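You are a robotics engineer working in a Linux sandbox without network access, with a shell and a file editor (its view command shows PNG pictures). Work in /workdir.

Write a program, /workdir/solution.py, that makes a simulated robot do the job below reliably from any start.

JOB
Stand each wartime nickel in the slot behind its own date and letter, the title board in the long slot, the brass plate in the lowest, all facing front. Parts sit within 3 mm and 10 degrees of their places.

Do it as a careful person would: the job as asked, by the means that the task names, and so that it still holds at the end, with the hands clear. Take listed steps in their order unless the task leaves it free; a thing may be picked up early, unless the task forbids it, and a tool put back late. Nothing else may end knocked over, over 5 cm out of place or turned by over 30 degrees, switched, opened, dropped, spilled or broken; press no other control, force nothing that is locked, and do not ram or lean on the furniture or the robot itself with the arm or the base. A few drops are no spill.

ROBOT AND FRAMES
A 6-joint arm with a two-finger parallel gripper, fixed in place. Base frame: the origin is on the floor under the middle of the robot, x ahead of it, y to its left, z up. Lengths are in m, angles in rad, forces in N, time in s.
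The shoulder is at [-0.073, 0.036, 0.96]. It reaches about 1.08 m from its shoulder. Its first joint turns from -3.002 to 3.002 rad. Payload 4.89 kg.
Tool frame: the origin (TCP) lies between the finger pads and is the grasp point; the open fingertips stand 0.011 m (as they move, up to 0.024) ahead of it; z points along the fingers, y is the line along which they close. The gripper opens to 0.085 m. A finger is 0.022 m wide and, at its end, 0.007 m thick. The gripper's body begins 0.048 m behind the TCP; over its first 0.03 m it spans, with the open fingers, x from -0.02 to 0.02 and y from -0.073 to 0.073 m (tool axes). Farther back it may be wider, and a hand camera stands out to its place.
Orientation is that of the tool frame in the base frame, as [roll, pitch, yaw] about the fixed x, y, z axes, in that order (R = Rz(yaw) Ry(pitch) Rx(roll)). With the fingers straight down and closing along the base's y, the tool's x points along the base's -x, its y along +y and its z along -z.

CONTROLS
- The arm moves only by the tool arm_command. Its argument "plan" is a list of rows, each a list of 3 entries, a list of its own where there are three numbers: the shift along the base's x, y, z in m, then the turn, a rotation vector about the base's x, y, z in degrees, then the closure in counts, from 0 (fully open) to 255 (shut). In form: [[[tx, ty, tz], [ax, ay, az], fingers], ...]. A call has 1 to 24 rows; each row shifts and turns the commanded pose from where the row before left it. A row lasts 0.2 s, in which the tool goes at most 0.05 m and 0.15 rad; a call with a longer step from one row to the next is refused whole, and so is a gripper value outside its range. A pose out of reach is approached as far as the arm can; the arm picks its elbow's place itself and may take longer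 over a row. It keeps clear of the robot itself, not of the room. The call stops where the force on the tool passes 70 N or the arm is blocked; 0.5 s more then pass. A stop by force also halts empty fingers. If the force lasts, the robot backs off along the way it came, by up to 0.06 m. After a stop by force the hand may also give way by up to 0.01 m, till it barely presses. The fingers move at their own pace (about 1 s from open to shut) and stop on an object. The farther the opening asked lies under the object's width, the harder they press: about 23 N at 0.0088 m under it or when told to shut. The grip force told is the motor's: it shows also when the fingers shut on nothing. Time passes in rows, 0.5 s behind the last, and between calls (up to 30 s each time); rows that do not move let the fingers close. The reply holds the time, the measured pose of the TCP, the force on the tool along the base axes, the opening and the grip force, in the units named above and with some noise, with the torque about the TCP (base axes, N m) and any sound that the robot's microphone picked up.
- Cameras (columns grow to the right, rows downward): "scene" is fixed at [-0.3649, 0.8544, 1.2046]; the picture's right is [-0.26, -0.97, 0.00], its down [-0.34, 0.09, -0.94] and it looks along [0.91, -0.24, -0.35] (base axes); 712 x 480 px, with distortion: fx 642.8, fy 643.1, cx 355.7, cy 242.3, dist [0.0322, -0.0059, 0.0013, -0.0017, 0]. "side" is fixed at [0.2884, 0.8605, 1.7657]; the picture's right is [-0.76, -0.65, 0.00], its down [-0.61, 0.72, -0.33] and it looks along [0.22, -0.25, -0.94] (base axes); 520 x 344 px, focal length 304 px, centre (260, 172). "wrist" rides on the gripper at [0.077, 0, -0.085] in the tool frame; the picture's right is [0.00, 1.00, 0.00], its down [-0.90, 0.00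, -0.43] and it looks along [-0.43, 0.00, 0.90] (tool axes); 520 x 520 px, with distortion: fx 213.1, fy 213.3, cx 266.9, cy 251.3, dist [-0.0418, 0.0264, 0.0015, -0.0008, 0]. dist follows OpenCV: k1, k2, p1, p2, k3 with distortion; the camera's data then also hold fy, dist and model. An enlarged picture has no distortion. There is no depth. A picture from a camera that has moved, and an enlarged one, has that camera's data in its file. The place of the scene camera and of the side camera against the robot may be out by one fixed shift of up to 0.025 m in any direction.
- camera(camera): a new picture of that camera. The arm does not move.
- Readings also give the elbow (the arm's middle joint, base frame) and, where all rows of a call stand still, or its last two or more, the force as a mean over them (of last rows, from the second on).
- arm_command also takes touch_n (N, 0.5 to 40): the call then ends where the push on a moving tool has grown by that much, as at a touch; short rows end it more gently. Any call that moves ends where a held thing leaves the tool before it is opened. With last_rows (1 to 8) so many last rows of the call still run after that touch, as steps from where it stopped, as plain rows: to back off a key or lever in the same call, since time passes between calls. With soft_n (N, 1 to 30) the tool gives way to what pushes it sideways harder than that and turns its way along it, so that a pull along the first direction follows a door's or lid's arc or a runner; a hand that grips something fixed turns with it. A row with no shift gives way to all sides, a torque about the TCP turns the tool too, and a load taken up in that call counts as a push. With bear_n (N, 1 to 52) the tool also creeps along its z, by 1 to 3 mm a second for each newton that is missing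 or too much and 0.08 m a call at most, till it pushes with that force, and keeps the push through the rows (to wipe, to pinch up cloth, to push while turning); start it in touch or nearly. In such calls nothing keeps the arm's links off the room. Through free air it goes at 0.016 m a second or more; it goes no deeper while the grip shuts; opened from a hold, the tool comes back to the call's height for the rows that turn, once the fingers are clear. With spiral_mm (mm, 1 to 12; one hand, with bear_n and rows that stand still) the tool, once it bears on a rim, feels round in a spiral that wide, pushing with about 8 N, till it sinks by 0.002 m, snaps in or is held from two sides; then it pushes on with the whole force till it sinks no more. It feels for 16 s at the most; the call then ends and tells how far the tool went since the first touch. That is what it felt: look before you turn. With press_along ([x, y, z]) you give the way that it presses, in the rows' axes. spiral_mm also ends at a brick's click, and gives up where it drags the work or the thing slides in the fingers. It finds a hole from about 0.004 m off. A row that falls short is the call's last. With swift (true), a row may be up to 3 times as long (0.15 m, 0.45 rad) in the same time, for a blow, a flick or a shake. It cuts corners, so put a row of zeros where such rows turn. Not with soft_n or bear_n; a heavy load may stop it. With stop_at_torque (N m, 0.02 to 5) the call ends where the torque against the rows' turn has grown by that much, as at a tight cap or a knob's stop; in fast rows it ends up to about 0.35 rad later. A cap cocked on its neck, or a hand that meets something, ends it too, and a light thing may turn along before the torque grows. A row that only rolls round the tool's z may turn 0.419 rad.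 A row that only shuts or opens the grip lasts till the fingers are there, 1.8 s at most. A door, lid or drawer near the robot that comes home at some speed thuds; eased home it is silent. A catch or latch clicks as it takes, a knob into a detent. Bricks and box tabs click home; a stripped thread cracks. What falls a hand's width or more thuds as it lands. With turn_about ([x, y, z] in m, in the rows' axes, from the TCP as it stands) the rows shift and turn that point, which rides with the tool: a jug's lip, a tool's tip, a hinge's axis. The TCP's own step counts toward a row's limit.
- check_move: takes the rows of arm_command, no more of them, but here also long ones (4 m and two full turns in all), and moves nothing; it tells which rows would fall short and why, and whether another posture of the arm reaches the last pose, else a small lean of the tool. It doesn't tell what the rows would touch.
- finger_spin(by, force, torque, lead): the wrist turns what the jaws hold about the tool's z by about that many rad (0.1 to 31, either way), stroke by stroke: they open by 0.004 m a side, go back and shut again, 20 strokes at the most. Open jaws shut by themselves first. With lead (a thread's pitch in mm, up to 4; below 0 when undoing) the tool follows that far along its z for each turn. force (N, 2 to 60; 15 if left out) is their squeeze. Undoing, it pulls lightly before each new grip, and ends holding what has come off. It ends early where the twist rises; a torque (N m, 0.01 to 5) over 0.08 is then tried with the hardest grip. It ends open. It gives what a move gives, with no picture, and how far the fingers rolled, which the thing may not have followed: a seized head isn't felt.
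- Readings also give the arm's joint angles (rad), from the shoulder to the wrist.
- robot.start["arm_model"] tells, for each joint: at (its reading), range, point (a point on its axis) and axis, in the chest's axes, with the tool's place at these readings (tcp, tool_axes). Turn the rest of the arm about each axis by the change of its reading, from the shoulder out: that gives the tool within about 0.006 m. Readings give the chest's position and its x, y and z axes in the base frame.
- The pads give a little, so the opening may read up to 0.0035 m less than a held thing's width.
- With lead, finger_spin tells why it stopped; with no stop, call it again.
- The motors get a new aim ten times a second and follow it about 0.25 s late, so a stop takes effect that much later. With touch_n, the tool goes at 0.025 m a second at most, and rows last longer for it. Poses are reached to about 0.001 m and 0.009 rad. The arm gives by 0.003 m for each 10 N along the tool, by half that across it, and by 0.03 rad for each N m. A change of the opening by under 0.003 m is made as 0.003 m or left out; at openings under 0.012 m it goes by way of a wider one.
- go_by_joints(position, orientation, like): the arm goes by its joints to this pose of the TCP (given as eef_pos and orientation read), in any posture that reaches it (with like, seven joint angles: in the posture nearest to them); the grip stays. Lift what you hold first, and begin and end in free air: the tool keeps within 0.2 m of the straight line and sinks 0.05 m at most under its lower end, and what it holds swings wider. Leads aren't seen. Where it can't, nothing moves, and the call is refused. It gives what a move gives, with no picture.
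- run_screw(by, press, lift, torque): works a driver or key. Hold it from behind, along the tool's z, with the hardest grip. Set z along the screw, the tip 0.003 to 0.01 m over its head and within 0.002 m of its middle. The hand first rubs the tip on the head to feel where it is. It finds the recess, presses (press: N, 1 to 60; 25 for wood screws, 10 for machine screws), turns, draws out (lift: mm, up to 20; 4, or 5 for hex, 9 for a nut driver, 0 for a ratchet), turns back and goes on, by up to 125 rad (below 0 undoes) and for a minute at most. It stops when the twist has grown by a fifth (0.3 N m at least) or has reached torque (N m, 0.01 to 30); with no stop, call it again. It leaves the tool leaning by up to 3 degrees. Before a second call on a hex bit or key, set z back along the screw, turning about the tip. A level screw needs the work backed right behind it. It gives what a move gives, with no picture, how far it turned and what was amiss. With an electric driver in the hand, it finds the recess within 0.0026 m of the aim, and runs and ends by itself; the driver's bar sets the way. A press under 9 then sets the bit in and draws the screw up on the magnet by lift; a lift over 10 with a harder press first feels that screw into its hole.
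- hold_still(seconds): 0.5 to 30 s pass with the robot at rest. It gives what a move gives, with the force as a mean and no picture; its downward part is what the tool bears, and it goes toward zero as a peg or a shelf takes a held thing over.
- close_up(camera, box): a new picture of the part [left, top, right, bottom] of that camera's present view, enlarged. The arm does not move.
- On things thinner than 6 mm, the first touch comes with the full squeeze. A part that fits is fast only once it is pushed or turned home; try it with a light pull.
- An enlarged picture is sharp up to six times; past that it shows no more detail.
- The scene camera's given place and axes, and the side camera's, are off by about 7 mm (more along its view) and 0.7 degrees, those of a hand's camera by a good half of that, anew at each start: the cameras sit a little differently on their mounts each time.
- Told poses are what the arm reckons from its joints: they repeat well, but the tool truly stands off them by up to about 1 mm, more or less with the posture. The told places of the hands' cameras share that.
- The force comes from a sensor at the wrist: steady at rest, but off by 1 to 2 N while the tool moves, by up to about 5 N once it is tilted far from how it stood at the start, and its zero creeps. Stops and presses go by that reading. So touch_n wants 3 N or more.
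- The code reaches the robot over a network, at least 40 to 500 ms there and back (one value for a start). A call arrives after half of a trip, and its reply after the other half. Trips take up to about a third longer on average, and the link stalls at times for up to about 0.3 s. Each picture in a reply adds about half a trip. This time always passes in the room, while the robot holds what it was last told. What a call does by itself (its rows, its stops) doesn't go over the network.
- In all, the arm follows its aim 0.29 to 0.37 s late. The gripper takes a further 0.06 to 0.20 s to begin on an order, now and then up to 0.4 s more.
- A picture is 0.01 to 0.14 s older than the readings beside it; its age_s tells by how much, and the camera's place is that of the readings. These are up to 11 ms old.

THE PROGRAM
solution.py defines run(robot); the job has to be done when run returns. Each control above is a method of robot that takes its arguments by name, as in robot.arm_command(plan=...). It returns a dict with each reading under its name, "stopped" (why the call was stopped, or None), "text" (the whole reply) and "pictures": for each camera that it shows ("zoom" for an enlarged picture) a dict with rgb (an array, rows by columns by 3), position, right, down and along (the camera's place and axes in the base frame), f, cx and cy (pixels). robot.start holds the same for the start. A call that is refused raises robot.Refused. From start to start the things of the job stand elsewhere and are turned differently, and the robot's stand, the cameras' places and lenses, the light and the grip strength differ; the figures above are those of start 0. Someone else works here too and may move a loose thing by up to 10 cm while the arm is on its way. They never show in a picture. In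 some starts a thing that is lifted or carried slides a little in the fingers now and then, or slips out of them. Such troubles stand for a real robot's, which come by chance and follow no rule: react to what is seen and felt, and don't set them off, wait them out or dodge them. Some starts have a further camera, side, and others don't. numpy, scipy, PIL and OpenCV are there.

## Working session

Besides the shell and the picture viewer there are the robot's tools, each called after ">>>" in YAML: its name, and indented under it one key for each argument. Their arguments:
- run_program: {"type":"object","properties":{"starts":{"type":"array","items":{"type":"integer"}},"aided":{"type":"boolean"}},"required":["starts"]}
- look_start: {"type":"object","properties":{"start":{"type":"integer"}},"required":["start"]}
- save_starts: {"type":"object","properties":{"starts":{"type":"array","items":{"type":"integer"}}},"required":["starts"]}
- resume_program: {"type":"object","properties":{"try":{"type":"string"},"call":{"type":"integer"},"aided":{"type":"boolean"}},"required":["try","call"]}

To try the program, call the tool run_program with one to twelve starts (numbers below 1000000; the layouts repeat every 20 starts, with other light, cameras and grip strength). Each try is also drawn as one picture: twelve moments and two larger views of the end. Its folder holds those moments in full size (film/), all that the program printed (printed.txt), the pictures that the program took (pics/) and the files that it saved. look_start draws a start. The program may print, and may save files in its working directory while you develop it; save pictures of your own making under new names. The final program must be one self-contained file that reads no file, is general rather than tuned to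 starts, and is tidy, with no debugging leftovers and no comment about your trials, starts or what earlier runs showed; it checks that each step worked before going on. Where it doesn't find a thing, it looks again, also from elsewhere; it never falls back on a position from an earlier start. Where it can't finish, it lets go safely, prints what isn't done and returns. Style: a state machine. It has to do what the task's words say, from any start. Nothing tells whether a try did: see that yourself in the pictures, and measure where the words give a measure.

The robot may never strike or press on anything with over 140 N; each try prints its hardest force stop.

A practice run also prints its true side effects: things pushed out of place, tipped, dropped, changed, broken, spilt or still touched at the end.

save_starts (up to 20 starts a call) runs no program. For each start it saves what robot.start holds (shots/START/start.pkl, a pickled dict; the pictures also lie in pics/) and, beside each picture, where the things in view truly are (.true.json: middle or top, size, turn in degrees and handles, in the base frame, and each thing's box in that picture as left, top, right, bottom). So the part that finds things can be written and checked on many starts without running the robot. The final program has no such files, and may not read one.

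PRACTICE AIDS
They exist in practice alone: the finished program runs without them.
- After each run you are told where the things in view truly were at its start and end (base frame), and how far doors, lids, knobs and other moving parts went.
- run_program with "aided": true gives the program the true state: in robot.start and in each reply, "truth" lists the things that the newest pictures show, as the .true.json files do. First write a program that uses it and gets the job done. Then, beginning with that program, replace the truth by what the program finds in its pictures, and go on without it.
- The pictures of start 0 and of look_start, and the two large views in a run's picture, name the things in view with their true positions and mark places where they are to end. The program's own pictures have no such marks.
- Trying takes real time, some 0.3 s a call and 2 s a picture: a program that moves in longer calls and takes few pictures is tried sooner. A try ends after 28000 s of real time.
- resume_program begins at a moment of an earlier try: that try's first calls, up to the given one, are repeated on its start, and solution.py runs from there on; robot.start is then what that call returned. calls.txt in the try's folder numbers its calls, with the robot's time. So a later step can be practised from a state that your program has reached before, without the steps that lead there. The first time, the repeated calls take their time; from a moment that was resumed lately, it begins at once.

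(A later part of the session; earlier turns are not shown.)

>>> run_program:
  starts: [600,601,602,603,604,605,606,607,608,609,610,611]

```text
start 600: the program ran to its end; ended at 1167 s after 548 calls; force stops 0; side effects: none; picture: runs/057_start600/film.png
truly, at the start (base frame, m): stepped coin stand middle [0.515, 0.667, 0.795], turned -49.0 degrees; wartime nickel holder middle [0.675, 0.543, 0.793], turned -43.0 degrees; wartime nickel holder middle [0.271, 0.825, 0.793], turned -44.0 degrees; wartime nickel holder middle [0.688, 0.44, 0.793], turned -43.0 degrees; wartime nickel holder middle [0.26, 0.928, 0.793], turned -44.0 degrees; wartime nickel holder middle [0.374, 0.816, 0.793], turned -44.0 degrees; wartime nickel holder middle [0.733, 0.488, 0.793], turned -43.0 degrees; wartime nickel holder middle [0.214, 0.881, 0.793], turned -44.0 degrees; wartime nickel holder middle [0.63, 0.495, 0.793], turned -43.0 degrees; wartime nickel holder middle [0.746, 0.385, 0.793], turned -43.0 degrees; wartime nickel holder middle [0.328, 0.769, 0.793], turned -44.0 degrees; wartime nickel holder middle [0.317, 0.872, 0.793], turned -44.0 degrees; title board middle [0.782, 0.539, 0.81], turned -43.0 degrees; brass plate middle [0.366, 0.922, 0.782], turned -44.0 degrees
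truly, at the end (base frame, m): stepped coin stand middle [0.515, 0.667, 0.795], turned -49.0 degrees; wartime nickel holder middle [0.418, 0.708, 0.806], turned -49.0 degrees; wartime nickel holder middle [0.459, 0.661, 0.806], turned -49.0 degrees; wartime nickel holder middle [0.5, 0.613, 0.806], turned -49.0 degrees; wartime nickel holder middle [0.542, 0.566, 0.806], turned -49.0 degrees; wartime nickel holder middle [0.454, 0.74, 0.826], turned -49.0 degrees; wartime nickel holder middle [0.496, 0.692, 0.826], turned -49.0 degrees; wartime nickel holder middle [0.537, 0.645, 0.826], turned -49.0 degrees; wartime nickel holder middle [0.578, 0.597, 0.826], turned -49.0 degrees; wartime nickel holder middle [0.511, 0.748, 0.846], turned -49.0 degrees; wartime nickel holder middle [0.552, 0.7, 0.846], turned -49.0 degrees; wartime nickel holder middle [0.594, 0.652, 0.846], turned -49.0 degrees; title board middle [0.58, 0.723, 0.854], turned -49.0 degrees; brass plate middle [0.448, 0.609, 0.78], turned -49.0 degrees; first nickel board middle [0.318, 0.873, 0.768], turned -44.0 degrees; second nickel board middle [0.734, 0.489, 0.774], turned -44.0 degrees
All parts stand in their slots.

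start 601: the program ran to its end; ended at 826 s after 364 calls; force stops 0; side effects: none; picture: runs/057_start601/film.png
truly, at the start (base frame, m): stepped coin stand middle [0.541, 0.604, 0.795], turned -50.0 degrees; wartime nickel holder middle [0.682, 0.411, 0.793], turned -47.0 degrees; wartime nickel holder middle [0.276, 0.751, 0.793], turned -33.0 degrees; wartime nickel holder middle [0.688, 0.308, 0.793], turned -47.0 degrees; wartime nickel holder middle [0.245, 0.85, 0.793], turned -33.0 degrees; wartime nickel holder middle [0.379, 0.763, 0.793], turned -33.0 degrees; wartime nickel holder middle [0.737, 0.353, 0.793], turned -47.0 degrees; wartime nickel holder middle [0.209, 0.794, 0.793], turned -33.0 degrees; wartime nickel holder middle [0.634, 0.367, 0.793], turned -47.0 degrees; wartime nickel holder middle [0.743, 0.249, 0.793], turned -47.0 degrees; wartime nickel holder middle [0.343, 0.708, 0.793], turned -33.0 degrees; wartime nickel holder middle [0.312, 0.806, 0.793], turned -33.0 degrees; title board middle [0.788, 0.4, 0.81], turned -47.0 degrees; brass plate middle [0.35, 0.865, 0.782], turned -33.0 degrees; second nickel board middle [0.738, 0.354, 0.774], turned -47.0 degrees
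truly, at the end (base frame, m): stepped coin stand middle [0.541, 0.604, 0.795], turned -50.0 degrees; wartime nickel holder middle [0.444, 0.646, 0.806], turned -50.0 degrees; wartime nickel holder middle [0.486, 0.598, 0.806], turned -50.0 degrees; wartime nickel holder middle [0.526, 0.549, 0.806], turned -50.0 degrees; wartime nickel holder middle [0.567, 0.502, 0.806], turned -50.0 degrees; wartime nickel holder middle [0.481, 0.676, 0.826], turned -50.0 degrees; wartime nickel holder middle [0.522, 0.629, 0.826], turned -50.0 degrees; wartime nickel holder middle [0.563, 0.581, 0.826], turned -49.0 degrees; wartime nickel holder middle [0.604, 0.533, 0.826], turned -50.0 degrees; wartime nickel holder middle [0.538, 0.684, 0.846], turned -49.0 degrees; wartime nickel holder middle [0.579, 0.636, 0.846], turned -49.0 degrees; wartime nickel holder middle [0.62, 0.588, 0.846], turned -50.0 degrees; title board middle [0.606, 0.659, 0.854], turned -50.0 degrees; brass plate middle [0.474, 0.546, 0.78], turned -50.0 degrees; first nickel board middle [0.313, 0.808, 0.768], turned -33.0 degrees; second nickel board middle [0.738, 0.354, 0.774], turned -47.0 degrees
All parts stand in their slots.

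start 602: the program ran to its end; ended at 725 s after 367 calls; force stops 0; side effects: none; picture: runs/057_start602/film.png
truly, at the start (base frame, m): stepped coin stand middle [0.534, 0.633, 0.795], turned -42.0 degrees; wartime nickel holder middle [0.722, 0.465, 0.793], turned -37.0 degrees; wartime nickel holder middle [0.31, 0.8, 0.793], turned -39.0 degrees; wartime nickel holder middle [0.746, 0.364, 0.793], turned -37.0 degrees; wartime nickel holder middle [0.29, 0.902, 0.793], turned -39.0 degrees; wartime nickel holder middle [0.414, 0.8, 0.793], turned -39.0 degrees; wartime nickel holder middle [0.786, 0.417, 0.793], turned -37.0 degrees; wartime nickel holder middle [0.248, 0.851, 0.793], turned -39.0 degrees; wartime nickel holder middle [0.682, 0.412, 0.793], turned -37.0 degrees; wartime nickel holder middle [0.81, 0.316, 0.793], turned -37.0 degrees; wartime nickel holder middle [0.372, 0.749, 0.793], turned -39.0 degrees; wartime nickel holder middle [0.352, 0.851, 0.793], turned -39.0 degrees; title board middle [0.828, 0.473, 0.81], turned -37.0 degrees; brass plate middle [0.396, 0.905, 0.782], turned -39.0 degrees
truly, at the end (base frame, m): stepped coin stand middle [0.534, 0.633, 0.795], turned -42.0 degrees; wartime nickel holder middle [0.433, 0.662, 0.806], turned -42.0 degrees; wartime nickel holder middle [0.48, 0.619, 0.806], turned -42.0 degrees; wartime nickel holder middle [0.527, 0.577, 0.806], turned -42.0 degrees; wartime nickel holder middle [0.573, 0.535, 0.806], turned -42.0 degrees; wartime nickel holder middle [0.465, 0.697, 0.826], turned -42.0 degrees; wartime nickel holder middle [0.512, 0.655, 0.826], turned -42.0 degrees; wartime nickel holder middle [0.559, 0.613, 0.826], turned -42.0 degrees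; wartime nickel holder middle [0.605, 0.571, 0.826], turned -42.0 degrees; wartime nickel holder middle [0.521, 0.712, 0.846], turned -42.0 degrees; wartime nickel holder middle [0.567, 0.67, 0.846], turned -42.0 degrees; wartime nickel holder middle [0.615, 0.627, 0.846], turned -42.0 degrees; title board middle [0.592, 0.696, 0.854], turned -42.0 degrees; brass plate middle [0.475, 0.567, 0.78], turned -42.0 degrees; first nickel board middle [0.351, 0.85, 0.768], turned -39.0 degrees; second nickel board middle [0.784, 0.415, 0.774], turned -37.0 degrees
All parts stand in their slots.

start 603: the program ran to its end; ended at 1043 s after 390 calls; force stops 0; side effects: none; picture: runs/057_start603/film.png
truly, at the start (base frame, m): stepped coin stand middle [0.679, 0.639, 0.796], turned -147.0 degrees; wartime nickel holder middle [0.759, 0.451, 0.793], turned -47.0 degrees; wartime nickel holder middle [0.307, 0.785, 0.793], turned -48.0 degrees; wartime nickel holder middle [0.765, 0.348, 0.793], turned -47.0 degrees; wartime nickel holder middle [0.303, 0.889, 0.793], turned -48.0 degrees; wartime nickel holder middle [0.41, 0.77, 0.793], turned -48.0 degrees; wartime nickel holder middle [0.813, 0.393, 0.793], turned -47.0 degrees; wartime nickel holder middle [0.254, 0.845, 0.793], turned -48.0 degrees; wartime nickel holder middle [0.71, 0.407, 0.793], turned -47.0 degrees; wartime nickel holder middle [0.819, 0.289, 0.793], turned -47.0 degrees; wartime nickel holder middle [0.361, 0.726, 0.793], turned -48.0 degrees; wartime nickel holder middle [0.356, 0.829, 0.793], turned -48.0 degrees; title board middle [0.865, 0.44, 0.81], turned -47.0 degrees; brass plate middle [0.408, 0.876, 0.782], turned -48.0 degrees
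truly, at the end (base frame, m): stepped coin stand middle [0.679, 0.639, 0.796], turned -147.0 degrees; wartime nickel holder middle [0.733, 0.729, 0.808], turned -147.0 degrees; wartime nickel holder middle [0.68, 0.695, 0.807], turned -147.0 degrees; wartime nickel holder middle [0.627, 0.66, 0.807], turned -147.0 degrees; wartime nickel holder middle [0.574, 0.625, 0.806], turned -147.0 degrees; wartime nickel holder middle [0.759, 0.689, 0.828], turned -147.0 degrees; wartime nickel holder middle [0.706, 0.654, 0.827], turned -147.0 degrees; wartime nickel holder middle [0.653, 0.62, 0.827], turned -147.0 degrees; wartime nickel holder middle [0.6, 0.586, 0.826], turned -147.0 degrees; wartime nickel holder middle [0.759, 0.631, 0.848], turned -147.0 degrees; wartime nickel holder middle [0.706, 0.596, 0.847], turned -147.0 degrees; wartime nickel holder middle [0.653, 0.562, 0.847], turned -147.0 degrees; title board middle [0.725, 0.566, 0.856], turned -147.0 degrees; brass plate middle [0.63, 0.713, 0.781], turned -147.0 degrees; first nickel board middle [0.355, 0.829, 0.768], turned -48.0 degrees; nickel middle [0.696, 0.928, 0.763], turned 33.0 degrees
All parts stand in their slots.

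start 604: the program ran to its end; ended at 806 s after 353 calls; force stops 0; side effects: none; picture: runs/057_start604/film.png
truly, at the start (base frame, m): stepped coin stand middle [0.487, 0.62, 0.795], turned -52.0 degrees; wartime nickel holder middle [0.654, 0.463, 0.793], turned -42.0 degrees; wartime nickel holder middle [0.238, 0.825, 0.793], turned -51.0 degrees; wartime nickel holder middle [0.669, 0.36, 0.793], turned -42.0 degrees; wartime nickel holder middle [0.239, 0.929, 0.793], turned -51.0 degrees; wartime nickel holder middle [0.339, 0.804, 0.793], turned -51.0 degrees; wartime nickel holder middle [0.713, 0.409, 0.793], turned -42.0 degrees; wartime nickel holder middle [0.187, 0.887, 0.793], turned -51.0 degrees; wartime nickel holder middle [0.61, 0.414, 0.793], turned -42.0 degrees; wartime nickel holder middle [0.729, 0.307, 0.793], turned -42.0 degrees; wartime nickel holder middle [0.288, 0.763, 0.793], turned -51.0 degrees; wartime nickel holder middle [0.289, 0.867, 0.793], turned -51.0 degrees; title board middle [0.76, 0.461, 0.81], turned -42.0 degrees; brass plate middle [0.343, 0.911, 0.782], turned -51.0 degrees
truly, at the end (base frame, m): stepped coin stand middle [0.487, 0.62, 0.795], turned -52.0 degrees; wartime nickel holder middle [0.392, 0.666, 0.806], turned -52.0 degrees; wartime nickel holder middle [0.431, 0.616, 0.806], turned -52.0 degrees; wartime nickel holder middle [0.47, 0.567, 0.806], turned -52.0 degrees; wartime nickel holder middle [0.509, 0.517, 0.806], turned -52.0 degrees; wartime nickel holder middle [0.43, 0.695, 0.826], turned -52.0 degrees; wartime nickel holder middle [0.469, 0.646, 0.826], turned -52.0 degrees; wartime nickel holder middle [0.508, 0.596, 0.826], turned -52.0 degrees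; wartime nickel holder middle [0.547, 0.547, 0.826], turned -52.0 degrees; wartime nickel holder middle [0.487, 0.701, 0.846], turned -52.0 degrees; wartime nickel holder middle [0.526, 0.651, 0.846], turned -52.0 degrees; wartime nickel holder middle [0.565, 0.601, 0.846], turned -52.0 degrees; title board middle [0.555, 0.673, 0.854], turned -52.0 degrees; brass plate middle [0.418, 0.565, 0.78], turned -52.0 degrees; first nickel board middle [0.29, 0.867, 0.768], turned -51.0 degrees; second nickel board middle [0.712, 0.408, 0.774], turned -42.0 degrees
truly, parts that move: scale tare button slides from 0 (shut) to 2 (open) mm: -0 at the start, -0 to -0 on the way, -0 at the end
All parts stand in their slots.

start 605: the program ran to its end; ended at 712 s after 357 calls; force stops 0; side effects: none; picture: runs/057_start605/film.png
truly, at the start (base frame, m): stepped coin stand middle [0.441, 0.602, 0.795], turned -46.0 degrees; wartime nickel holder middle [0.639, 0.436, 0.793], turned -56.0 degrees; wartime nickel holder middle [0.216, 0.764, 0.793], turned -44.0 degrees; wartime nickel holder middle [0.629, 0.333, 0.793], turned -56.0 degrees; wartime nickel holder middle [0.205, 0.867, 0.793], turned -44.0 degrees; wartime nickel holder middle [0.319, 0.755, 0.793], turned -44.0 degrees; wartime nickel holder middle [0.684, 0.37, 0.793], turned -56.0 degrees; wartime nickel holder middle [0.158, 0.819, 0.793], turned -44.0 degrees; wartime nickel holder middle [0.584, 0.399, 0.793], turned -56.0 degrees; wartime nickel holder middle [0.675, 0.267, 0.793], turned -56.0 degrees; wartime nickel holder middle [0.273, 0.708, 0.793], turned -44.0 degrees; wartime nickel holder middle [0.262, 0.811, 0.793], turned -44.0 degrees; title board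 middle [0.742, 0.41, 0.81], turned -56.0 degrees; brass plate middle [0.311, 0.861, 0.782], turned -44.0 degrees
truly, at the end (base frame, m): stepped coin stand middle [0.441, 0.602, 0.795], turned -46.0 degrees; wartime nickel holder middle [0.342, 0.638, 0.806], turned -46.0 degrees; wartime nickel holder middle [0.386, 0.592, 0.806], turned -46.0 degrees; wartime nickel holder middle [0.429, 0.547, 0.806], turned -46.0 degrees; wartime nickel holder middle [0.473, 0.501, 0.806], turned -46.0 degrees; wartime nickel holder middle [0.377, 0.671, 0.826], turned -46.0 degrees; wartime nickel holder middle [0.42, 0.626, 0.826], turned -46.0 degrees; wartime nickel holder middle [0.463, 0.58, 0.826], turned -46.0 degrees; wartime nickel holder middle [0.507, 0.535, 0.826], turned -46.0 degrees; wartime nickel holder middle [0.433, 0.681, 0.846], turned -46.0 degrees; wartime nickel holder middle [0.476, 0.636, 0.846], turned -46.0 degrees; wartime nickel holder middle [0.52, 0.591, 0.846], turned -46.0 degrees; title board middle [0.502, 0.661, 0.854], turned -46.0 degrees; brass plate middle [0.377, 0.541, 0.78], turned -46.0 degrees; first nickel board middle [0.262, 0.81, 0.768], turned -44.0 degrees; second nickel board middle [0.683, 0.37, 0.774], turned -55.0 degrees
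truly, parts that move: scale tare button slides from 0 (shut) to 2 (open) mm: -0 at the start, -0 to -0 on the way, -0 at the end
All parts stand in their slots.

start 606: the program ran to its end; ended at 955 s after 430 calls; force stops 0; side effects: none; picture: runs/057_start606/film.png
truly, at the start (base frame, m): stepped coin stand middle [0.635, 0.683, 0.796], turned -155.0 degrees; wartime nickel holder middle [0.751, 0.46, 0.793], turned -56.0 degrees; wartime nickel holder middle [0.274, 0.791, 0.793], turned -47.0 degrees; wartime nickel holder middle [0.741, 0.357, 0.793], turned -56.0 degrees; wartime nickel holder middle [0.268, 0.894, 0.793], turned -47.0 degrees; wartime nickel holder middle [0.377, 0.777, 0.793], turned -47.0 degrees; wartime nickel holder middle [0.796, 0.393, 0.793], turned -56.0 degrees; wartime nickel holder middle [0.22, 0.849, 0.793], turned -47.0 degrees; wartime nickel holder middle [0.697, 0.423, 0.793], turned -56.0 degrees; wartime nickel holder middle [0.786, 0.29, 0.793], turned -56.0 degrees; wartime nickel holder middle [0.328, 0.732, 0.793], turned -47.0 degrees; wartime nickel holder middle [0.322, 0.836, 0.793], turned -47.0 degrees; title board middle [0.854, 0.432, 0.81], turned -56.0 degrees; brass plate middle [0.374, 0.883, 0.782], turned -47.0 degrees
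truly, at the end (base frame, m): stepped coin stand middle [0.635, 0.683, 0.796], turned -155.0 degrees; wartime nickel holder middle [0.701, 0.764, 0.808], turned -155.0 degrees; wartime nickel holder middle [0.643, 0.738, 0.807], turned -155.0 degrees; wartime nickel holder middle [0.587, 0.71, 0.807], turned -155.0 degrees; wartime nickel holder middle [0.53, 0.684, 0.806], turned -155.0 degrees; wartime nickel holder middle [0.721, 0.721, 0.828], turned -155.0 degrees; wartime nickel holder middle [0.664, 0.694, 0.827], turned -155.0 degrees; wartime nickel holder middle [0.607, 0.667, 0.827], turned -154.0 degrees; wartime nickel holder middle [0.55, 0.64, 0.826], turned -155.0 degrees; wartime nickel holder middle [0.713, 0.664, 0.848], turned -155.0 degrees; wartime nickel holder middle [0.656, 0.637, 0.847], turned -155.0 degrees; wartime nickel holder middle [0.598, 0.61, 0.847], turned -155.0 degrees; title board middle [0.671, 0.604, 0.856], turned -155.0 degrees; brass plate middle [0.597, 0.762, 0.781], turned -154.0 degrees; first nickel board middle [0.319, 0.833, 0.768], turned -47.0 degrees; nickel middle [0.679, 0.945, 0.763], turned 40.0 degrees
All parts stand in their slots.

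start 607: the program ran to its end; ended at 724 s after 360 calls; force stops 0; side effects: none; picture: runs/057_start607/film.png
truly, at the start (base frame, m): stepped coin stand middle [0.478, 0.596, 0.795], turned -42.0 degrees; wartime nickel holder middle [0.615, 0.413, 0.793], turned -41.0 degrees; wartime nickel holder middle [0.213, 0.763, 0.793], turned -46.0 degrees; wartime nickel holder middle [0.632, 0.311, 0.793], turned -41.0 degrees; wartime nickel holder middle [0.204, 0.867, 0.793], turned -46.0 degrees; wartime nickel holder middle [0.316, 0.752, 0.793], turned -46.0 degrees; wartime nickel holder middle [0.675, 0.361, 0.793], turned -41.0 degrees; wartime nickel holder middle [0.157, 0.821, 0.793], turned -46.0 degrees; wartime nickel holder middle [0.572, 0.363, 0.793], turned -41.0 degrees; wartime nickel holder middle [0.693, 0.259, 0.793], turned -41.0 degrees; wartime nickel holder middle [0.269, 0.706, 0.793], turned -46.0 degrees; wartime nickel holder middle [0.26, 0.81, 0.793], turned -46.0 degrees; title board middle [0.721, 0.414, 0.81], turned -41.0 degrees; brass plate middle [0.31, 0.859, 0.782], turned -46.0 degrees; second nickel board middle [0.677, 0.362, 0.774], turned -41.0 degrees
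truly, at the end (base frame, m): stepped coin stand middle [0.478, 0.596, 0.795], turned -42.0 degrees; wartime nickel holder middle [0.377, 0.624, 0.806], turned -42.0 degrees; wartime nickel holder middle [0.424, 0.582, 0.806], turned -42.0 degrees; wartime nickel holder middle [0.471, 0.54, 0.806], turned -42.0 degrees; wartime nickel holder middle [0.518, 0.498, 0.806], turned -42.0 degrees; wartime nickel holder middle [0.409, 0.66, 0.826], turned -42.0 degrees; wartime nickel holder middle [0.455, 0.618, 0.826], turned -42.0 degrees; wartime nickel holder middle [0.503, 0.576, 0.826], turned -42.0 degrees; wartime nickel holder middle [0.55, 0.534, 0.826], turned -42.0 degrees; wartime nickel holder middle [0.464, 0.675, 0.846], turned -42.0 degrees; wartime nickel holder middle [0.511, 0.633, 0.846], turned -42.0 degrees; wartime nickel holder middle [0.558, 0.591, 0.846], turned -42.0 degrees; title board middle [0.535, 0.66, 0.854], turned -42.0 degrees; brass plate middle [0.42, 0.53, 0.78], turned -42.0 degrees; first nickel board middle [0.261, 0.81, 0.768], turned -45.0 degrees; second nickel board middle [0.675, 0.36, 0.774], turned -41.0 degrees
All parts stand in their slots.

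start 608: the program ran to its end; ended at 714 s after 359 calls; force stops 0; side effects: none; picture: runs/057_start608/film.png
truly, at the start (base frame, m): stepped coin stand middle [0.568, 0.57, 0.795], turned -41.0 degrees; wartime nickel holder middle [0.725, 0.402, 0.793], turned -47.0 degrees; wartime nickel holder middle [0.305, 0.745, 0.793], turned -56.0 degrees; wartime nickel holder middle [0.731, 0.298, 0.793], turned -47.0 degrees; wartime nickel holder middle [0.315, 0.848, 0.793], turned -56.0 degrees; wartime nickel holder middle [0.405, 0.716, 0.793], turned -56.0 degrees; wartime nickel holder middle [0.78, 0.343, 0.793], turned -47.0 degrees; wartime nickel holder middle [0.26, 0.811, 0.793], turned -56.0 degrees; wartime nickel holder middle [0.677, 0.357, 0.793], turned -47.0 degrees; wartime nickel holder middle [0.785, 0.24, 0.793], turned -47.0 degrees; wartime nickel holder middle [0.35, 0.678, 0.793], turned -56.0 degrees; wartime nickel holder middle [0.36, 0.782, 0.793], turned -56.0 degrees; title board middle [0.831, 0.39, 0.81], turned -47.0 degrees; brass plate middle [0.418, 0.821, 0.782], turned -56.0 degrees; second nickel board middle [0.781, 0.344, 0.774], turned -47.0 degrees
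truly, at the end (base frame, m): stepped coin stand middle [0.568, 0.57, 0.795], turned -41.0 degrees; wartime nickel holder middle [0.466, 0.597, 0.806], turned -41.0 degrees; wartime nickel holder middle [0.514, 0.556, 0.806], turned -41.0 degrees; wartime nickel holder middle [0.561, 0.514, 0.806], turned -41.0 degrees; wartime nickel holder middle [0.609, 0.473, 0.806], turned -41.0 degrees; wartime nickel holder middle [0.498, 0.633, 0.826], turned -41.0 degrees; wartime nickel holder middle [0.545, 0.592, 0.826], turned -41.0 degrees; wartime nickel holder middle [0.593, 0.55, 0.826], turned -41.0 degrees; wartime nickel holder middle [0.64, 0.509, 0.826], turned -41.0 degrees; wartime nickel holder middle [0.553, 0.649, 0.846], turned -41.0 degrees; wartime nickel holder middle [0.6, 0.607, 0.846], turned -41.0 degrees; wartime nickel holder middle [0.648, 0.566, 0.846], turned -41.0 degrees; title board middle [0.625, 0.634, 0.854], turned -41.0 degrees; brass plate middle [0.51, 0.503, 0.78], turned -41.0 degrees; second nickel board middle [0.781, 0.344, 0.774], turned -48.0 degrees; first nickel board middle [0.36, 0.782, 0.768], turned -56.0 degrees
truly, parts that move: coin case lid turns from 0 (shut) to 105 (open) degrees: -0 at the start, -0 to -0 on the way, -0 at the end
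All parts stand in their slots.

start 609: the program ran to its end; ended at 750 s after 359 calls; force stops 0; side effects: none; picture: runs/057_start609/film.png
truly, at the start (base frame, m): stepped coin stand middle [0.469, 0.517, 0.795], turned -44.0 degrees; wartime nickel holder middle [0.627, 0.371, 0.793], turned -55.0 degrees; wartime nickel holder middle [0.186, 0.734, 0.793], turned -55.0 degrees; wartime nickel holder middle [0.618, 0.268, 0.793], turned -55.0 degrees; wartime nickel holder middle [0.194, 0.838, 0.793], turned -55.0 degrees; wartime nickel holder middle [0.286, 0.707, 0.793], turned -55.0 degrees; wartime nickel holder middle [0.672, 0.305, 0.793], turned -55.0 degrees; wartime nickel holder middle [0.14, 0.8, 0.793], turned -55.0 degrees; wartime nickel holder middle [0.572, 0.334, 0.793], turned -55.0 degrees; wartime nickel holder middle [0.663, 0.202, 0.793], turned -55.0 degrees; wartime nickel holder middle [0.232, 0.669, 0.793], turned -55.0 degrees; wartime nickel holder middle [0.24, 0.772, 0.793], turned -55.0 degrees; title board middle [0.73, 0.345, 0.81], turned -55.0 degrees; brass plate middle [0.297, 0.812, 0.782], turned -55.0 degrees; second nickel board middle [0.674, 0.307, 0.774], turned -55.0 degrees
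truly, at the end (base frame, m): stepped coin stand middle [0.469, 0.517, 0.795], turned -44.0 degrees; wartime nickel holder middle [0.368, 0.549, 0.806], turned -43.0 degrees; wartime nickel holder middle [0.414, 0.505, 0.806], turned -44.0 degrees; wartime nickel holder middle [0.46, 0.462, 0.806], turned -44.0 degrees; wartime nickel holder middle [0.505, 0.419, 0.806], turned -44.0 degrees; wartime nickel holder middle [0.402, 0.584, 0.826], turned -43.0 degrees; wartime nickel holder middle [0.448, 0.54, 0.826], turned -43.0 degrees; wartime nickel holder middle [0.493, 0.497, 0.826], turned -43.0 degrees; wartime nickel holder middle [0.538, 0.454, 0.826], turned -44.0 degrees; wartime nickel holder middle [0.458, 0.597, 0.846], turned -43.0 degrees; wartime nickel holder middle [0.503, 0.553, 0.846], turned -43.0 degrees; wartime nickel holder middle [0.549, 0.51, 0.846], turned -43.0 degrees; title board middle [0.528, 0.579, 0.854], turned -43.0 degrees; brass plate middle [0.408, 0.453, 0.78], turned -44.0 degrees; second nickel board middle [0.674, 0.307, 0.774], turned -55.0 degrees; first nickel board middle [0.242, 0.774, 0.768], turned -55.0 degrees
truly, parts that move: coin case lid turns from 0 (shut) to 105 (open) degrees: -0 at the start, -0 to -0 on the way, -0 at the end
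All parts stand in their slots.

start 610: the program ran to its end; ended at 1274 s after 586 calls; force stops 0; side effects: none; picture: runs/057_start610/film.png
truly, at the start (base frame, m): stepped coin stand middle [0.546, 0.618, 0.796], turned 117.0 degrees; wartime nickel holder middle [0.646, 0.391, 0.793], turned -47.0 degrees; wartime nickel holder middle [0.224, 0.748, 0.793], turned -40.0 degrees; wartime nickel holder middle [0.651, 0.287, 0.793], turned -47.0 degrees; wartime nickel holder middle [0.206, 0.85, 0.793], turned -40.0 degrees; wartime nickel holder middle [0.328, 0.747, 0.793], turned -40.0 degrees; wartime nickel holder middle [0.7, 0.332, 0.793], turned -47.0 degrees; wartime nickel holder middle [0.163, 0.8, 0.793], turned -40.0 degrees; wartime nickel holder middle [0.597, 0.346, 0.793], turned -47.0 degrees; wartime nickel holder middle [0.706, 0.228, 0.793], turned -47.0 degrees; wartime nickel holder middle [0.285, 0.696, 0.793], turned -40.0 degrees; wartime nickel holder middle [0.267, 0.798, 0.793], turned -40.0 degrees; title board middle [0.752, 0.379, 0.81], turned -47.0 degrees; brass plate middle [0.312, 0.852, 0.782], turned -40.0 degrees; second nickel board middle [0.702, 0.333, 0.774], turned -47.0 degrees
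truly, at the end (base frame, m): stepped coin stand middle [0.545, 0.618, 0.796], turned 117.0 degrees; wartime nickel holder middle [0.629, 0.554, 0.808], turned 117.0 degrees; wartime nickel holder middle [0.6, 0.61, 0.808], turned 117.0 degrees; wartime nickel holder middle [0.572, 0.666, 0.808], turned 117.0 degrees; wartime nickel holder middle [0.543, 0.722, 0.808], turned 117.0 degrees; wartime nickel holder middle [0.586, 0.532, 0.827], turned 117.0 degrees; wartime nickel holder middle [0.557, 0.588, 0.827], turned 117.0 degrees; wartime nickel holder middle [0.529, 0.644, 0.827], turned 117.0 degrees; wartime nickel holder middle [0.5, 0.7, 0.827], turned 117.0 degrees; wartime nickel holder middle [0.528, 0.539, 0.847], turned 117.0 degrees; wartime nickel holder middle [0.5, 0.594, 0.847], turned 117.0 degrees; wartime nickel holder middle [0.471, 0.65, 0.847], turned 117.0 degrees; title board middle [0.468, 0.578, 0.855], turned 117.0 degrees; brass plate middle [0.624, 0.657, 0.782], turned 117.0 degrees; nickel middle [0.777, 0.707, 0.763], turned -30.0 degrees; nickel middle [0.794, 0.69, 0.763], turned -40.0 degrees
truly, parts that move: scale tare button slides from 0 (shut) to 2 (open) mm: -0 at the start, -0 to -0 on the way, -0 at the end; scale power button slides from 0 (shut) to 2 (open) mm: -0 at the start, -0 to -0 on the way, -0 at the end; coin case lid turns from 0 (shut) to 105 (open) degrees: -0 at the start, -0 to -0 on the way, -0 at the end
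All parts stand in their slots.

start 611: the program ran to its end; ended at 925 s after 405 calls; force stops 0; side effects: none; picture: runs/057_start611/film.png
truly, at the start (base frame, m): stepped coin stand middle [0.529, 0.64, 0.796], turned 61.0 degrees; wartime nickel holder middle [0.662, 0.493, 0.793], turned -47.0 degrees; wartime nickel holder middle [0.247, 0.791, 0.793], turned -43.0 degrees; wartime nickel holder middle [0.669, 0.39, 0.793], turned -47.0 degrees; wartime nickel holder middle [0.232, 0.893, 0.793], turned -43.0 degrees; wartime nickel holder middle [0.35, 0.785, 0.793], turned -43.0 degrees; wartime nickel holder middle [0.717, 0.435, 0.793], turned -47.0 degrees; wartime nickel holder middle [0.188, 0.845, 0.793], turned -43.0 degrees; wartime nickel holder middle [0.614, 0.448, 0.793], turned -47.0 degrees; wartime nickel holder middle [0.724, 0.331, 0.793], turned -47.0 degrees; wartime nickel holder middle [0.306, 0.737, 0.793], turned -43.0 degrees; wartime nickel holder middle [0.291, 0.839, 0.793], turned -43.0 degrees; title board middle [0.768, 0.483, 0.81], turned -47.0 degrees; brass plate middle [0.338, 0.891, 0.782], turned -43.0 degrees
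truly, at the end (base frame, m): stepped coin stand middle [0.529, 0.64, 0.796], turned 61.0 degrees; wartime nickel holder middle [0.523, 0.535, 0.808], turned 61.0 degrees; wartime nickel holder middle [0.554, 0.59, 0.808], turned 61.0 degrees; wartime nickel holder middle [0.584, 0.646, 0.808], turned 61.0 degrees; wartime nickel holder middle [0.614, 0.701, 0.808], turned 61.0 degrees; wartime nickel holder middle [0.481, 0.558, 0.827], turned 61.0 degrees; wartime nickel holder middle [0.511, 0.614, 0.827], turned 61.0 degrees; wartime nickel holder middle [0.542, 0.669, 0.827], turned 61.0 degrees; wartime nickel holder middle [0.572, 0.724, 0.827], turned 61.0 degrees; wartime nickel holder middle [0.454, 0.61, 0.847], turned 61.0 degrees; wartime nickel holder middle [0.484, 0.665, 0.847], turned 61.0 degrees; wartime nickel holder middle [0.515, 0.72, 0.847], turned 61.0 degrees; title board middle [0.453, 0.682, 0.855], turned 61.0 degrees; brass plate middle [0.606, 0.598, 0.783], turned 61.0 degrees; second nickel board middle [0.716, 0.434, 0.774], turned -47.0 degrees; nickel middle [0.876, 0.656, 0.763], turned -35.0 degrees
truly, parts that move: scale tare button slides from 0 (shut) to 2 (open) mm: -0 at the start, -0 to -0 on the way, -0 at the end
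All parts stand in their slots.
```

```bash
cd /workdir && cp solution.py old/solution_v11_clean_run057.py && cat dev/last.py && python3 dev/last.py 057
```

```text
import sys,glob,cv2,numpy as np
run=sys.argv[1]; size=int(sys.argv[2]) if len(sys.argv)>2 else 480
ims=[]
for d in sorted(glob.glob(f'/workdir/runs/{run}_start*')):
    if len(sys.argv)>3 and d.split('start')[1] not in sys.argv[3].split(','): continue
    f=sorted(glob.glob(d+'/pics/*_zoom.png'),key=lambda s:int(s.split('/')[-1].split('_')[0]))[-1]
    im=cv2.resize(cv2.imread(f),(size,size),interpolation=cv2.INTER_AREA)
    cv2.putText(im,d.split('start')[1],(5,20),0,0.7,(0,255,255),2); ims.append(im)
n=3 if len(ims)<=6 else 4
while len(ims)%n: ims.append(ims[0]*0)
cv2.imwrite('/workdir/m.png',np.vstack([np.hstack(ims[i:i+n]) for i in range(0,len(ims),n)]))
```

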